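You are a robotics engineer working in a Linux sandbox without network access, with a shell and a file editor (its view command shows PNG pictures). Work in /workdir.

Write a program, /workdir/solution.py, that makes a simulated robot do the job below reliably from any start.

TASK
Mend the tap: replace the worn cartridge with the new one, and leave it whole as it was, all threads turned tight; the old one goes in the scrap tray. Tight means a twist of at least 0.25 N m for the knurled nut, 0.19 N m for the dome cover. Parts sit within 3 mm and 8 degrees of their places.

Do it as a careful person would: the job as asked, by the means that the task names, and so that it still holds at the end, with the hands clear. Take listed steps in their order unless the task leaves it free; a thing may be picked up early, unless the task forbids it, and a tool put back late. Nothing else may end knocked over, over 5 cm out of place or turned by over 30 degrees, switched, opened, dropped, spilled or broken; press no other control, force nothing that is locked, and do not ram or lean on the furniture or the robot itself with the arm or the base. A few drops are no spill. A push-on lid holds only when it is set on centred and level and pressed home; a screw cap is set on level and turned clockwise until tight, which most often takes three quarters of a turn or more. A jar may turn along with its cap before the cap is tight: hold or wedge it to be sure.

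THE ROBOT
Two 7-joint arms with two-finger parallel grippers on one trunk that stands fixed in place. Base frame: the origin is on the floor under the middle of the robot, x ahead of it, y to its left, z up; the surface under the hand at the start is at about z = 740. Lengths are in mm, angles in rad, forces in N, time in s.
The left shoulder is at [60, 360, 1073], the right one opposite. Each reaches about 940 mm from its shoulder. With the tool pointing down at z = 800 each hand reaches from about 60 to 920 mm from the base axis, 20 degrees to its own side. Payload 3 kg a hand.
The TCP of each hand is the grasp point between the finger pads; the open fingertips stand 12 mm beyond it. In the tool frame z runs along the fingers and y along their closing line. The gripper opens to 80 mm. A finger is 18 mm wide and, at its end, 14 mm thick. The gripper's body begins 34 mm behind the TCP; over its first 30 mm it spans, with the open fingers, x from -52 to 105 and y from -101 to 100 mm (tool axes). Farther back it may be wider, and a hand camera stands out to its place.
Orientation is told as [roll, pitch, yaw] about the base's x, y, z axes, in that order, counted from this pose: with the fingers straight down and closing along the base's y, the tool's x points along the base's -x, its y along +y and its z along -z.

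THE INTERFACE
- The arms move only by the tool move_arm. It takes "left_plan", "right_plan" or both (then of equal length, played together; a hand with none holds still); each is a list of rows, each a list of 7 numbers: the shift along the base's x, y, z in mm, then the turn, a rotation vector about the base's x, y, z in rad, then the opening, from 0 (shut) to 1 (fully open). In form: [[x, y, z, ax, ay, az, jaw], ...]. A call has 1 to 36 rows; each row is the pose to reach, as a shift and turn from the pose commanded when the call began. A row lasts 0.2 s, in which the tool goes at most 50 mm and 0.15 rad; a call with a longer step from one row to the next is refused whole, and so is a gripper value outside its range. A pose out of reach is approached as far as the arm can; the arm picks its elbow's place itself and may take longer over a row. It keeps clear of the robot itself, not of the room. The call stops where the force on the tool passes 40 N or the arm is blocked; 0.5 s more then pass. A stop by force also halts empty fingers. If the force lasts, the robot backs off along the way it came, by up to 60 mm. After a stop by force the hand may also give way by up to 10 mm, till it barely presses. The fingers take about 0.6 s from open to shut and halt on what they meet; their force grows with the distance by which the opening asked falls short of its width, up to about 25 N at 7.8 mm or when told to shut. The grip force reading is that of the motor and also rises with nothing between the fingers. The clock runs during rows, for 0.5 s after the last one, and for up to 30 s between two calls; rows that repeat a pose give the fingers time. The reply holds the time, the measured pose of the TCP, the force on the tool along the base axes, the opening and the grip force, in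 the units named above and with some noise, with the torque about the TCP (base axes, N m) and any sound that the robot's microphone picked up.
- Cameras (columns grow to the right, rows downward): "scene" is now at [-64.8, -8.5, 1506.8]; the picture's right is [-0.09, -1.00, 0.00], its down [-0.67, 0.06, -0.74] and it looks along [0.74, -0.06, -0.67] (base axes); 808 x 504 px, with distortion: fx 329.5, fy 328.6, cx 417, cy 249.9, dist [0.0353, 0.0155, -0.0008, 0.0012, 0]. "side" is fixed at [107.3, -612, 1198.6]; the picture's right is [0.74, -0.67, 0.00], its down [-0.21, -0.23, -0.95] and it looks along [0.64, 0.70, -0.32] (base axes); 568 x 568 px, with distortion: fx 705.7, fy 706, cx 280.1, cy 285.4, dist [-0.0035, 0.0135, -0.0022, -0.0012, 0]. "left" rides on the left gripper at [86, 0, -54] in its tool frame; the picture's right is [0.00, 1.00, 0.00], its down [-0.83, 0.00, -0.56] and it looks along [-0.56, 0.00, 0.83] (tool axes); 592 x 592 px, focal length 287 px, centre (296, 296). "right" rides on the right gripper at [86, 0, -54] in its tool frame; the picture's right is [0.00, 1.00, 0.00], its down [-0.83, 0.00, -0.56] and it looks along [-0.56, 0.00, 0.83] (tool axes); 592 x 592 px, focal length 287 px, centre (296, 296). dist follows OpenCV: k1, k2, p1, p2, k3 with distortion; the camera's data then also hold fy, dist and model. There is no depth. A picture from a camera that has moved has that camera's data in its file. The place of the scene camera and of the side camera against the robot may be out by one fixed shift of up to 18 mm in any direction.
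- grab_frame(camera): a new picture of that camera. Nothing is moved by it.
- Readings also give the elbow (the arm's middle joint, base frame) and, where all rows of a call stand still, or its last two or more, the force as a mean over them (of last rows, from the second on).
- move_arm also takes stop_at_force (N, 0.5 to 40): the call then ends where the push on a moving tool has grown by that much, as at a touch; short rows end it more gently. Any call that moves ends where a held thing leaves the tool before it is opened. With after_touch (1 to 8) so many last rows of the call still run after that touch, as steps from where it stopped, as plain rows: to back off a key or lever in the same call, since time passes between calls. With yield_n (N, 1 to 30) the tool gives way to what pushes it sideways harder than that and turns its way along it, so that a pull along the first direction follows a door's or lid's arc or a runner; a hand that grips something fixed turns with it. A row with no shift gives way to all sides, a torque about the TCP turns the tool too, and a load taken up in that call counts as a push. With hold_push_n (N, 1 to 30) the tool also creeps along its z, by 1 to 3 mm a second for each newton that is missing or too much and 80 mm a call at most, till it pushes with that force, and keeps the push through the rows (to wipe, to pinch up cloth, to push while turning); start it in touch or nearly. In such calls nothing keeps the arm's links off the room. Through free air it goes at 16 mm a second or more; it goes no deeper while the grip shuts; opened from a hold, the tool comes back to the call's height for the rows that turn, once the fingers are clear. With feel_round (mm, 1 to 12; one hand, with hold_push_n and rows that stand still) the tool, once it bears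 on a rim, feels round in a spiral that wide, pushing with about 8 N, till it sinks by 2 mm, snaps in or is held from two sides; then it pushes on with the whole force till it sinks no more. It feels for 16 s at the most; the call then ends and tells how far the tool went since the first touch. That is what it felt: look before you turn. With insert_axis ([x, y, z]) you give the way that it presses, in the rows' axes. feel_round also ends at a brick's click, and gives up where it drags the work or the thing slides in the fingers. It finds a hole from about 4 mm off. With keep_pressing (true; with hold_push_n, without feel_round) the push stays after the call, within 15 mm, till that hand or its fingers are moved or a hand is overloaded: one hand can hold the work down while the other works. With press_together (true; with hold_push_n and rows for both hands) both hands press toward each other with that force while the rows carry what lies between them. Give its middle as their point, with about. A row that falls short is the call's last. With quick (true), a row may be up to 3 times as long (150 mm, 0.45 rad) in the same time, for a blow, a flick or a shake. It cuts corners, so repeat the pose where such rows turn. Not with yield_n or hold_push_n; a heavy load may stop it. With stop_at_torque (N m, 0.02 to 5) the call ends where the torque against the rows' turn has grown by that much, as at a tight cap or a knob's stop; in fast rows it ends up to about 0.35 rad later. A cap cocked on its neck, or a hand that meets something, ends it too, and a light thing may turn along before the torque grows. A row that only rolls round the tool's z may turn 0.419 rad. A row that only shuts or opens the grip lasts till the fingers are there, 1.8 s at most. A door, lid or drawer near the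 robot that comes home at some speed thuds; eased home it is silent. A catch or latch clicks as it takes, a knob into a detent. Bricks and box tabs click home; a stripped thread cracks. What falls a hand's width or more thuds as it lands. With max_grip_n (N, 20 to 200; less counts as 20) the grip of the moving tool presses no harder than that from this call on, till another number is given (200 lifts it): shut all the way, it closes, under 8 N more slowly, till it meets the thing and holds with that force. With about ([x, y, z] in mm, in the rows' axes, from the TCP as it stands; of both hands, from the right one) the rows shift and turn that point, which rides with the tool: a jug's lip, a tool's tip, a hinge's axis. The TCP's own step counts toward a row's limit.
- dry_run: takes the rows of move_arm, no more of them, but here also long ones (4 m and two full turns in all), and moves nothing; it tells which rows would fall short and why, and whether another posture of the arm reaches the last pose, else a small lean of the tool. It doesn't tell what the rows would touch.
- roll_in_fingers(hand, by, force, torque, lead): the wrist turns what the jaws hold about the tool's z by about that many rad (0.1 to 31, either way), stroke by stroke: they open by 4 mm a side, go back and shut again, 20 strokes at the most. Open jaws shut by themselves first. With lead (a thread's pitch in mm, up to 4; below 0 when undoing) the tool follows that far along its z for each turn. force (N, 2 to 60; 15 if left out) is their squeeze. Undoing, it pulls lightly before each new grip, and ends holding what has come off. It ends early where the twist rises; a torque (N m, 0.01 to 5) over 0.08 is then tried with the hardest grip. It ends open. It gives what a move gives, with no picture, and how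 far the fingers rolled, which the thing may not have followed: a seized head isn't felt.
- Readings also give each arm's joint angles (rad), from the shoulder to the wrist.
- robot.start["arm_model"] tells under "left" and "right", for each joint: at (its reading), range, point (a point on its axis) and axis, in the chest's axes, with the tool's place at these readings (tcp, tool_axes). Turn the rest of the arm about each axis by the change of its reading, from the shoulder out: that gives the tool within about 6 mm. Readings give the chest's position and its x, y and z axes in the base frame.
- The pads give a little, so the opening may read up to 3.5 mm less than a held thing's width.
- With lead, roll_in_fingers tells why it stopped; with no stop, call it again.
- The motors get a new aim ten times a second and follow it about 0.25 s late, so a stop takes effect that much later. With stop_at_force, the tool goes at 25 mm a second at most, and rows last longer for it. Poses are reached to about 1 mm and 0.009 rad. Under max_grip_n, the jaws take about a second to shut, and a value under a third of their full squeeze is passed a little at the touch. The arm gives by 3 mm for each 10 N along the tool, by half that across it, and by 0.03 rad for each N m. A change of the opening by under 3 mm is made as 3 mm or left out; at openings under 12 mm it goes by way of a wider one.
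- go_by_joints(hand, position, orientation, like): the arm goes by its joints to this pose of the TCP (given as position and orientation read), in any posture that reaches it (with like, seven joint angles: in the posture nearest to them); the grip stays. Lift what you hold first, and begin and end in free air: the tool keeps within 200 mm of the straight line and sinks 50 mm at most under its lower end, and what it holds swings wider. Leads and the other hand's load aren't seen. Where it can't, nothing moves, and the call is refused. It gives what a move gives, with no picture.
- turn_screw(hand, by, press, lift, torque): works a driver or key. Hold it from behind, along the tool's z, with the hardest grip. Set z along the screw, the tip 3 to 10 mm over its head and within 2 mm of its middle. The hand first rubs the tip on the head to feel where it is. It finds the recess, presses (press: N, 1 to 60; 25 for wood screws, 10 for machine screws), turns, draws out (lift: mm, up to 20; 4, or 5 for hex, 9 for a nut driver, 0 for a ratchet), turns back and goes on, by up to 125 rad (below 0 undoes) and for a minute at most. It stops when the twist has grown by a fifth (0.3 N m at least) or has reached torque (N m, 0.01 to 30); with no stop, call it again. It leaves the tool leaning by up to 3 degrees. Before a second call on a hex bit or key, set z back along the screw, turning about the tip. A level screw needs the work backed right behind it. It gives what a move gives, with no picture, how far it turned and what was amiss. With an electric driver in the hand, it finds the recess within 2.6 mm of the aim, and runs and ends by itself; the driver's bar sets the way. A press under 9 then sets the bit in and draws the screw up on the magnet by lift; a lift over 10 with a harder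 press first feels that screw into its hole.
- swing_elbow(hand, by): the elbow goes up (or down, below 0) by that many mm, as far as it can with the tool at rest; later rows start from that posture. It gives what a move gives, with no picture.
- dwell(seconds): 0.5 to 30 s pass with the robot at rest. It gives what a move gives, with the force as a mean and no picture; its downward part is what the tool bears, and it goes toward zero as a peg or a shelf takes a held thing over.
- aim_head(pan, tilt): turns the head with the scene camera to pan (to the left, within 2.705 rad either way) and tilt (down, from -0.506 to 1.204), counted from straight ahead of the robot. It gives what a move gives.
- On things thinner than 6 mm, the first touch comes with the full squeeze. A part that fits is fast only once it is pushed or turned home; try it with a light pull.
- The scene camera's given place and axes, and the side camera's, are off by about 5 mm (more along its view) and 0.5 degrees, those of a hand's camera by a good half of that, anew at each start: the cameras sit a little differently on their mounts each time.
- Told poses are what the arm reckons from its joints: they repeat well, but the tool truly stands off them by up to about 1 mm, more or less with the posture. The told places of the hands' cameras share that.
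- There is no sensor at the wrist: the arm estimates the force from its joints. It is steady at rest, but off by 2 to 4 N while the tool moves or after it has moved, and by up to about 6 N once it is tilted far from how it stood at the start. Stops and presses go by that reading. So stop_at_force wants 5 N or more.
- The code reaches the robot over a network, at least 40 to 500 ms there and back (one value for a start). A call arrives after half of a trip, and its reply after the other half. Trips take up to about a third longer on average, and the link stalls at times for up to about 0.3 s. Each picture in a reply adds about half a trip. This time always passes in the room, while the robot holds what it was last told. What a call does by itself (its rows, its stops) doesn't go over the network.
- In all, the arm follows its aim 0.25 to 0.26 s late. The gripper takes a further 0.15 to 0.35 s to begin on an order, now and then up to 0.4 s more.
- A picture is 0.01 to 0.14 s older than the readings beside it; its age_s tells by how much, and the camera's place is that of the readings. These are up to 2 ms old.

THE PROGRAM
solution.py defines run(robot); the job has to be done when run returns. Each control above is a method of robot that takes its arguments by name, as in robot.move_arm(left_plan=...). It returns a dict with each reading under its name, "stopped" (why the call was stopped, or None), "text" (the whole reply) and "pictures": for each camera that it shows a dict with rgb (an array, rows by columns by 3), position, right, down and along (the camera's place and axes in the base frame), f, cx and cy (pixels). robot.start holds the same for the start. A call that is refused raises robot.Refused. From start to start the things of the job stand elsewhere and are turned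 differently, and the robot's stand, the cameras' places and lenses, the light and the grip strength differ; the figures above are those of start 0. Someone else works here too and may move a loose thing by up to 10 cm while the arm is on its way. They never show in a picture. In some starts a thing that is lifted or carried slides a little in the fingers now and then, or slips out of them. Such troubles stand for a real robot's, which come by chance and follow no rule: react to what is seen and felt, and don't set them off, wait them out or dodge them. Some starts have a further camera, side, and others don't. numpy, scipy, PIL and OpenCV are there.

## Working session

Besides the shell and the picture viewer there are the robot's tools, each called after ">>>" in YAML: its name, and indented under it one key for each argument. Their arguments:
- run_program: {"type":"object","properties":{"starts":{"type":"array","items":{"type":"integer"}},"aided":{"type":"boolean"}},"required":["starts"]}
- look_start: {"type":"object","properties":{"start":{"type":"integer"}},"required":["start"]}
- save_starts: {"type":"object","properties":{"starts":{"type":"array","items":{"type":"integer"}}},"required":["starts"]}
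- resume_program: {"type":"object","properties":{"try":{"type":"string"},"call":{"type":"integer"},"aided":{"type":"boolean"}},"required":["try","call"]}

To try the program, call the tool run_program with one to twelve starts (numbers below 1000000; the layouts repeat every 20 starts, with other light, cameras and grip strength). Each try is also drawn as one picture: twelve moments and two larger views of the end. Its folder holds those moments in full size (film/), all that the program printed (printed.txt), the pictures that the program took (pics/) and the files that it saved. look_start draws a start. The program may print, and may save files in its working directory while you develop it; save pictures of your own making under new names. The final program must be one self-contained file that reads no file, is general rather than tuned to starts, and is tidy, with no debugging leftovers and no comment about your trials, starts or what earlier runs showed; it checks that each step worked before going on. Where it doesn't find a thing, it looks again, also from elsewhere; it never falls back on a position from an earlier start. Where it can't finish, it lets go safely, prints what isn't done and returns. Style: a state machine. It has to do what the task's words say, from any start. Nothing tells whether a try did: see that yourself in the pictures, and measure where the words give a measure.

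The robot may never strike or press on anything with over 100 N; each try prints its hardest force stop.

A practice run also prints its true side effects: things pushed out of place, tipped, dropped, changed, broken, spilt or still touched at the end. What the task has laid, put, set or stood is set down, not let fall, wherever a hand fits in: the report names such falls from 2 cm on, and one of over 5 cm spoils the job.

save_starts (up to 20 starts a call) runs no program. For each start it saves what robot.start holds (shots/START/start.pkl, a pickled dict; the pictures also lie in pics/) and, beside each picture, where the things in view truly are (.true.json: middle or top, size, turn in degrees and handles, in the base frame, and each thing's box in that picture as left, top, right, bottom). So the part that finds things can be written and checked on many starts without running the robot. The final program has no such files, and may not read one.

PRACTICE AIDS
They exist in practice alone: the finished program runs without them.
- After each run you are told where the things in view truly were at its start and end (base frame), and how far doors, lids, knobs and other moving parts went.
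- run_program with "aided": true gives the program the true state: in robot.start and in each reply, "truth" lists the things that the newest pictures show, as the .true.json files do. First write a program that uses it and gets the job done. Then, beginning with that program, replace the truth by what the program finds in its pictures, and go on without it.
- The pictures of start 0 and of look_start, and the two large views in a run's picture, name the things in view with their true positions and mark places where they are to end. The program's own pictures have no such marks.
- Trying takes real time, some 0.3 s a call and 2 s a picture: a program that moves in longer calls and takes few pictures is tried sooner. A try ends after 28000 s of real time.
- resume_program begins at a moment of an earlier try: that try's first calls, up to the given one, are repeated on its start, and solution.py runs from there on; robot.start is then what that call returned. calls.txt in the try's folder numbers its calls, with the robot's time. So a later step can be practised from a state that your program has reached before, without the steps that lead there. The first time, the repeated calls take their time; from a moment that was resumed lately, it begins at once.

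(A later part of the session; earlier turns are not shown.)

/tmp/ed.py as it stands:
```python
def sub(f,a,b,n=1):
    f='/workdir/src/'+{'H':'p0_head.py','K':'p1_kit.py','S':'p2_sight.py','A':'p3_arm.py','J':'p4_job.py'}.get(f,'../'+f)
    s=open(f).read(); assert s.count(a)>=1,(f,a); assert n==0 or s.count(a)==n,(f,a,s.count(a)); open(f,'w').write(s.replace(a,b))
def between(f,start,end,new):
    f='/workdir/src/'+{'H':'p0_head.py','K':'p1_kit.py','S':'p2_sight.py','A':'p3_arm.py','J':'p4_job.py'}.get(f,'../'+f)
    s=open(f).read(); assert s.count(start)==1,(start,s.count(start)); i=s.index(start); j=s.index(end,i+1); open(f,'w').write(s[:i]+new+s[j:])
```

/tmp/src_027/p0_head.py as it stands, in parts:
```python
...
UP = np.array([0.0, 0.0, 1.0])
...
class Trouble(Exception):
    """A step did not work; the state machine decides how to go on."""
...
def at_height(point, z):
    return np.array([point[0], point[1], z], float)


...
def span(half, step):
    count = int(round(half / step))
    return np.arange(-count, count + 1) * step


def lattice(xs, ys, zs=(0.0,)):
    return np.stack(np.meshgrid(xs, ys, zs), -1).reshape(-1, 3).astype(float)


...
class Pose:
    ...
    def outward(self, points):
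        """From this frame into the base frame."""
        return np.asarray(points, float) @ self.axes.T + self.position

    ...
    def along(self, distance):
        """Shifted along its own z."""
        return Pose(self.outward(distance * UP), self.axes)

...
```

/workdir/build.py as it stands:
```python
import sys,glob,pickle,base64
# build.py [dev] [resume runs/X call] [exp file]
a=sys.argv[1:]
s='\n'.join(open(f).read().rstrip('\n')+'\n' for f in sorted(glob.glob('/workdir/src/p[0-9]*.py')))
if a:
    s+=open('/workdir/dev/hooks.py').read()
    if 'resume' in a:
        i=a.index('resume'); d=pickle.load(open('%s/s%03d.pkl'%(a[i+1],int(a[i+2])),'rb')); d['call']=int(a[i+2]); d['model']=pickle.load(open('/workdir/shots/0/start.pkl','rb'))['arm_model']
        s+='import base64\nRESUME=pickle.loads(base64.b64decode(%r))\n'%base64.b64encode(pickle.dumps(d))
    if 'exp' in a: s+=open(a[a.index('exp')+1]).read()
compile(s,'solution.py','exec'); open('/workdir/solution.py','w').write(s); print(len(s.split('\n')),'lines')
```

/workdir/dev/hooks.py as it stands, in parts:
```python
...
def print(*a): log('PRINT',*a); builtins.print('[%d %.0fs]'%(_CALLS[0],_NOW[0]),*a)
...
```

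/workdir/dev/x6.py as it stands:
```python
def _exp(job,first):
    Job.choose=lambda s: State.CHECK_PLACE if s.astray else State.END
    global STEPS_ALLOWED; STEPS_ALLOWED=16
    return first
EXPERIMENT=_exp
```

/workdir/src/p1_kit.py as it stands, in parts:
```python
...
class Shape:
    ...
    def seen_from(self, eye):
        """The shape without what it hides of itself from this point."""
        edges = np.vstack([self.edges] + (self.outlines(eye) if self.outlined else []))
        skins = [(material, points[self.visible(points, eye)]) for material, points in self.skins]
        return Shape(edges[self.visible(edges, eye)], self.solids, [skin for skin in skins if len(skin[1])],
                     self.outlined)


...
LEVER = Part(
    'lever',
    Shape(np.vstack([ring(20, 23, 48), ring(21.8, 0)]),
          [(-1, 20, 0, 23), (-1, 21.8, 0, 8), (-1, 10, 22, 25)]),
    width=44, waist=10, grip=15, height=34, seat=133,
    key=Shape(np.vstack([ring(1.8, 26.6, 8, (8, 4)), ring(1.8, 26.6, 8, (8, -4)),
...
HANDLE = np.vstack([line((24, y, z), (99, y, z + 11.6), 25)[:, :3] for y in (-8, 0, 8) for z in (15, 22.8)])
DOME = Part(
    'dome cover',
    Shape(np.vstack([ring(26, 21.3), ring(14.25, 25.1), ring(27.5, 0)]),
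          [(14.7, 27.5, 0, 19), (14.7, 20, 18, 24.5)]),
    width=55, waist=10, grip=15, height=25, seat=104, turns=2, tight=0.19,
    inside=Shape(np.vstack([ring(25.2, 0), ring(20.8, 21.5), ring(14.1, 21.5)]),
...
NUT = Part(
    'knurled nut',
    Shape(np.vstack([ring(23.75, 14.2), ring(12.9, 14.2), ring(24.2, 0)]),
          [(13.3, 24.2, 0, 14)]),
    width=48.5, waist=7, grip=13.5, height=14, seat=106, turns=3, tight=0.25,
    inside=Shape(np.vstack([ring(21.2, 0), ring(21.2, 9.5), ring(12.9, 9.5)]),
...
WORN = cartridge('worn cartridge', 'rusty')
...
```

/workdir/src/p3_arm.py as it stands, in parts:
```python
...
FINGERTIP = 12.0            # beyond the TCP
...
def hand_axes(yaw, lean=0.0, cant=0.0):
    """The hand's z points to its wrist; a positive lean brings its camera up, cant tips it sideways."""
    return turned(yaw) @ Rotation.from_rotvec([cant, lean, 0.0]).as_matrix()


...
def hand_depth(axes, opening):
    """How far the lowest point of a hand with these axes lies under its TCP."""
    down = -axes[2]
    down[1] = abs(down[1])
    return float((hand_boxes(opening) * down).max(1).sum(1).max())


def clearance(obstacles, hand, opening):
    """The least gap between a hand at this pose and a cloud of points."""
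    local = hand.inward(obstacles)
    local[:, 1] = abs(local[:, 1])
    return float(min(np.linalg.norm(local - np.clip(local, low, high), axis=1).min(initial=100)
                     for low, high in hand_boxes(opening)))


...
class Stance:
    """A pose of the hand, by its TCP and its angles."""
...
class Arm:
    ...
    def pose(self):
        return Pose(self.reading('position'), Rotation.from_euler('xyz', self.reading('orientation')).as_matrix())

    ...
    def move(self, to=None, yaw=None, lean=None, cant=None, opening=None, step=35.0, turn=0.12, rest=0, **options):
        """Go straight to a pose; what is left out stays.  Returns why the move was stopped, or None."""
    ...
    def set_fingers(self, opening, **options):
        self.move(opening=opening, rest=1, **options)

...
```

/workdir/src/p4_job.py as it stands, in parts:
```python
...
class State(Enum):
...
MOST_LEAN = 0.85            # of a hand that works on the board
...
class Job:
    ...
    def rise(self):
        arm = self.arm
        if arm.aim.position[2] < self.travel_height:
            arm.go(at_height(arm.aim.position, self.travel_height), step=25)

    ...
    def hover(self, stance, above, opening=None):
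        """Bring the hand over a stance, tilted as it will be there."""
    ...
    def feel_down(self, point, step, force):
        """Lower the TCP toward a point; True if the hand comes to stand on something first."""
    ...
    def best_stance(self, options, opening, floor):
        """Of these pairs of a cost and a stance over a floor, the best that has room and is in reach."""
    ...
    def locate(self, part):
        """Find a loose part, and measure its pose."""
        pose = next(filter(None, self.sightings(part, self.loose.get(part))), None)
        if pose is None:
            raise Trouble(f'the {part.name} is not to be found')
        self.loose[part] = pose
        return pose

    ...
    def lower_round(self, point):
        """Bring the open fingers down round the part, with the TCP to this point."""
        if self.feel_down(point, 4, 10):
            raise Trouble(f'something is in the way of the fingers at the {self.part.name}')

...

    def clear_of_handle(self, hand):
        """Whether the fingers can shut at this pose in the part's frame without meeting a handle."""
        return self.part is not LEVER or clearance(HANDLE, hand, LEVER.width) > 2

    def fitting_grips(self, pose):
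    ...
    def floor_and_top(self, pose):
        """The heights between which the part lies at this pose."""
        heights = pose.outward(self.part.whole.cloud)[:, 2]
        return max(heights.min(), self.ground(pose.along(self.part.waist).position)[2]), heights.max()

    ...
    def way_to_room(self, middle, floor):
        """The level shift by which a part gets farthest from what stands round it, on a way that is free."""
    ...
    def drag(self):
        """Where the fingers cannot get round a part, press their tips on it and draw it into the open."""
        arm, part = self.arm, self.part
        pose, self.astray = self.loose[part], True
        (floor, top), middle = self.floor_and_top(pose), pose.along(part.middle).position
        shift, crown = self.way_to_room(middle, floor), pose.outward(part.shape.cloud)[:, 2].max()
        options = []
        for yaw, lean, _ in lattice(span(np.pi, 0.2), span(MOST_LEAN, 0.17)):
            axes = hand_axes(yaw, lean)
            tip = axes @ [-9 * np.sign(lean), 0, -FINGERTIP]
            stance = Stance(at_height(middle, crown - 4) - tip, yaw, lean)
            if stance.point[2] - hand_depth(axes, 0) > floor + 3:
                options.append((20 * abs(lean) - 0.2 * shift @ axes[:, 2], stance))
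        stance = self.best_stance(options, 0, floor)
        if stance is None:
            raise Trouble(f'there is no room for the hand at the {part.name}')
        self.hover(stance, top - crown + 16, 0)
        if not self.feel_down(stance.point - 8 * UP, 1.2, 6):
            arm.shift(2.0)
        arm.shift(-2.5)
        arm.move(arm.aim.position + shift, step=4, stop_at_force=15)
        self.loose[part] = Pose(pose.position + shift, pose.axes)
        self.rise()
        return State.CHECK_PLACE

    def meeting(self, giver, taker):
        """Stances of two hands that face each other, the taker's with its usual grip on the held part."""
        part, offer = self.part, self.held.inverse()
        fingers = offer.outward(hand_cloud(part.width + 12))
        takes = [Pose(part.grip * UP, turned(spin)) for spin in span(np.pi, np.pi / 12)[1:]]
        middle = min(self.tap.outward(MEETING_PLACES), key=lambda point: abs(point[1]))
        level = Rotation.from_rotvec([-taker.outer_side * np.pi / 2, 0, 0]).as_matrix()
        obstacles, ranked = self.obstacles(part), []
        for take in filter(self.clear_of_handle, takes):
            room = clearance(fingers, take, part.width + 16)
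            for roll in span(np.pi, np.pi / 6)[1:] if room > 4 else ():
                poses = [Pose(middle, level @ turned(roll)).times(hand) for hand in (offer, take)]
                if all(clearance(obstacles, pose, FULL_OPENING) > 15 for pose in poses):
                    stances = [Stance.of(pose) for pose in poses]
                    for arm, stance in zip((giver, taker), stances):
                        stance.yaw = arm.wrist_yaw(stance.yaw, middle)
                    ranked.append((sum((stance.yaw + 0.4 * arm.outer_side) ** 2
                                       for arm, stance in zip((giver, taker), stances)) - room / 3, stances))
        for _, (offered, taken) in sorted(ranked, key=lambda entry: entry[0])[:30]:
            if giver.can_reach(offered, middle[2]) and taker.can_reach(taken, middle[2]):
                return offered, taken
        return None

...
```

```bash
cd /workdir; sed -n '/STATE DRAG/,/HAND_OVER/p' runs/029_start13/log.txt | cut -c1-200 | head -50; python build.py dev resume runs/028_start8 526 exp dev/x6.py
```

```text
 162  274.9 STATE DRAG dome cover left
 163  274.9 STANCE (array([603.1, 103.4, 813.1]), np.float64(-1.4), np.float64(-0.51), 0.0)
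 164  281.8    move l 14 [ -17.5 -126.7  -20. ] -1.61  -> [602.9, 103.6, 952.3] [0.004, -0.003, -1.395] F [-1.8, 2.2, 0.8] Mz 0.24 op 0.0 23.8 
 165  283.4    move l 5 [0. 0. 0.] 0.00  -> [603.1, 104.0, 952.5] [-0.002, -0.517, -1.391] F [-3.9, 1.2, -1.2] Mz 0.19 op 0.0 24.0 
 166  285.1    move l 5 [   0.     0.  -123.1] 0.00  -> [602.8, 103.7, 828.9] [0.0, -0.513, -1.394] F [-1.8, 0.9, -1.5] Mz 0.1 op 0.0 23.4 
 167  289.6    move l 20 [  0.   0. -24.] 0.00 {'stop_at_force': 6} -> [603.0, 103.5, 810.4] [0.0, -0.511, -1.394] F [-1.9, 0.9, -1.0] Mz 0.03 op 0.0 23.7 ['stopped in row 20 (left hand): the force on
 168  290.6    move l 2 [ 0.   0.  -2.5] -0.00  -> [603.2, 103.5, 810.3] [0.002, -0.511, -1.396] F [-3.0, 0.9, 3.7] Mz 0.04 op 0.0 23.9 
 169  291.4    move l 1 [0.  0.  2.5] 0.00  -> [603.2, 103.6, 810.4] [0.0, -0.513, -1.394] F [-1.7, 1.1, -1.0] Mz -0.03 op 0.0 23.6 
 170  292.2    move l 1 [ 0.   0.  -2.5] 0.00  -> [603.3, 103.7, 810.4] [0.002, -0.511, -1.396] F [-2.6, 1.2, 3.2] Mz -0.02 op 0.0 23.8 
 171  294.5    move l 9 [-15.   32.7   0. ] 0.00 {'stop_at_force': 15} -> [587.8, 136.5, 807.8] [0.0, -0.513, -1.394] F [-1.9, 0.4, -1.3] Mz -0.04 op 0.0 23.8 
 172  296.3    move l 6 [  0.    0.  144.3] 0.00  -> [586.9, 136.4, 952.1] [-0.002, -0.513, -1.393] F [0.0, 1.9, -1.4] Mz 0.05 op 0.0 23.8 
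 172  296.3 STATE CHECK_PLACE dome cover left
 174  298.0    move l 5 [0. 0. 0.] 0.00  -> [588.0, 136.9, 952.5] [-0.003, -0.007, -1.389] F [-0.1, 0.3, 1.1] Mz 0.33 op 0.0 23.8 
 175  299.8    move l 6 [ -7.5 -31.    0. ] -0.70  -> [580.1, 105.6, 952.0] [-0.005, -0.002, -2.093] F [0.3, 0.1, 0.0] Mz 0.15 op 0.0 23.5 
 176  299.8    picture left
 178  304.5    move l 19 [29.8 19.6  0. ] 2.20  -> [609.7, 125.1, 951.9] [-0.007, 0.0, 0.112] F [-2.1, 0.5, -0.7] Mz 0.0 op 0.0 23.6 
 179  304.5    picture left
 179  304.5 ASKEW 0.86 1.00 dome cover tilt 180 mid [591.  125.2 798. ] | truth [590.0, 124.0, 798.0] 180
 179  304.5 LOCATE dome cover [591.  125.1 810.5] yaw -179.9 tilt 179.7 ERR [ 1.   1.1 24.5] -87.9 truetilt 180
 179  304.5 STATE PICK_UP dome cover left
 181  314.5    move l 4 [ 10.6 103.2  20. ] 0.00  -> [620.4, 228.4, 972.4] [-0.009, 0.0, 0.108] F [-0.6, -1.0, 0.9] Mz 0.02 op 0.0 23.9 
 182  314.5    picture left
 182  314.5 SPOT [601.  225.9 752.2]
 183  314.5 STANCE (array([591. , 125.2, 805.5]), np.float64(-1.48), np.float64(0.0), np.float64(-0.0))
 184  319.2    move l 14 [ -29.8 -102.9  -20. ] -1.59  -> [590.6, 125.1, 952.4] [-0.005, -0.002, -1.48] F [-2.0, 0.0, -0.6] Mz 0.3 op 74.9 0.1 
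 185  320.8    move l 5 [   0.     0.  -120.6] -0.00  -> [590.3, 125.5, 832.0] [-0.005, -0.002, -1.477] F [-0.4, 0.8, -0.9] Mz 0.27 op 74.9 0.1 
 186  320.8    picture left
 187  321.7    move l 1 [-0.   0.7  0. ] 0.00  -> [590.2, 125.7, 832.0] [-0.005, -0.002, -1.477] F [-0.4, 0.8, -1.2] Mz 0.28 op 74.9 0.0 
 188  323.9    move l 7 [ -0.1  -0.  -26.1] 0.00 {'stop_at_force': 10} -> [590.7, 126.3, 805.3] [-0.005, -0.002, -1.477] F [-0.7, 0.3, -0.9] Mz 0.02 op 74.9 0.0 
 189  325.9    move l 2 [0. 0. 0.] 0.00 {'max_grip_n': 200} -> [590.8, 126.4, 805.4] [-0.007, -0.002, -1.476] F [-1.0, 0.3, -1.0] Mz 0.02 op 54.5 32.5 
 190  327.1    move l 3 [ 0.  0. 12.] 0.00 {'stop_at_force': 11} -> [590.4, 126.0, 817.6] [-0.005, -0.002, -1.476] F [-1.6, 1.3, -0.8] Mz 0.08 op 54.5 31.9 
 191  327.1    picture left
 191  327.1 HELD dome cover False [ 0.3  0.5 -9.6] tilt 179.5 | [590.8 125.7 823. ] yaw -179.9 tilt 179.7 ERR [ 0.8  1.7 25. ] -86.9 truetilt 180
 191  327.1 STATE HAND_OVER dome cover left
2129 lines
```

>>> resume_program:
  try: "028_start8"
  call: 526
  aided: true

```text
start 8: the program ran to its end; ended at 1049 s after 167 calls; force stops 0; side effects: none; picture: runs/030_start8/film.png
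truly, at the start (base frame, mm): new cartridge middle [572.0, -47.0, 788.0], turned 48.0 degrees; dome cover middle [590.0, 145.0, 869.0], turned -90.0 degrees; mixer lever middle [551.0, 145.0, 902.0], turned -90.0 degrees; scrap top [570.0, -185.0, 756.0], turned -90.0 degrees; scrap tray middle [570.0, -185.0, 766.0], turned -90.0 degrees; grey work shorts middle [799.0, -129.0, 773.0], its own corners (two of the hem, then the upper outer ends) [[753.0, -119.0, 741.0], [762.0, -248.0, 741.0], [866.0, -247.0, 746.0], [892.0, -99.0, 742.0]], the middle of its top edge [819.0, -205.0, 741.0], 18% lying open; tap leaflet middle [844.0, 243.0, 873.0], turned -90.0 degrees; old mixer tap middle [526.0, 145.0, 810.0], turned -90.0 degrees
truly, at the end (base frame, mm): new cartridge middle [591.0, 144.0, 866.0], turned -91.0 degrees; dome cover middle [592.0, 144.0, 869.0], turned 14.0 degrees; mixer lever middle [510.0, 80.0, 803.0], turned -37.0 degrees; worn cartridge middle [567.0, -185.0, 792.0], turned -125.0 degrees; scrap top [570.0, -185.0, 756.0], turned -90.0 degrees; folded work shorts middle [552.0, -486.0, 764.0], turned -89.0 degrees; folded work shorts middle [534.0, -500.0, 748.0], turned -91.0 degrees
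[693 1049s] Not done: the lever is not fast in its place.
```

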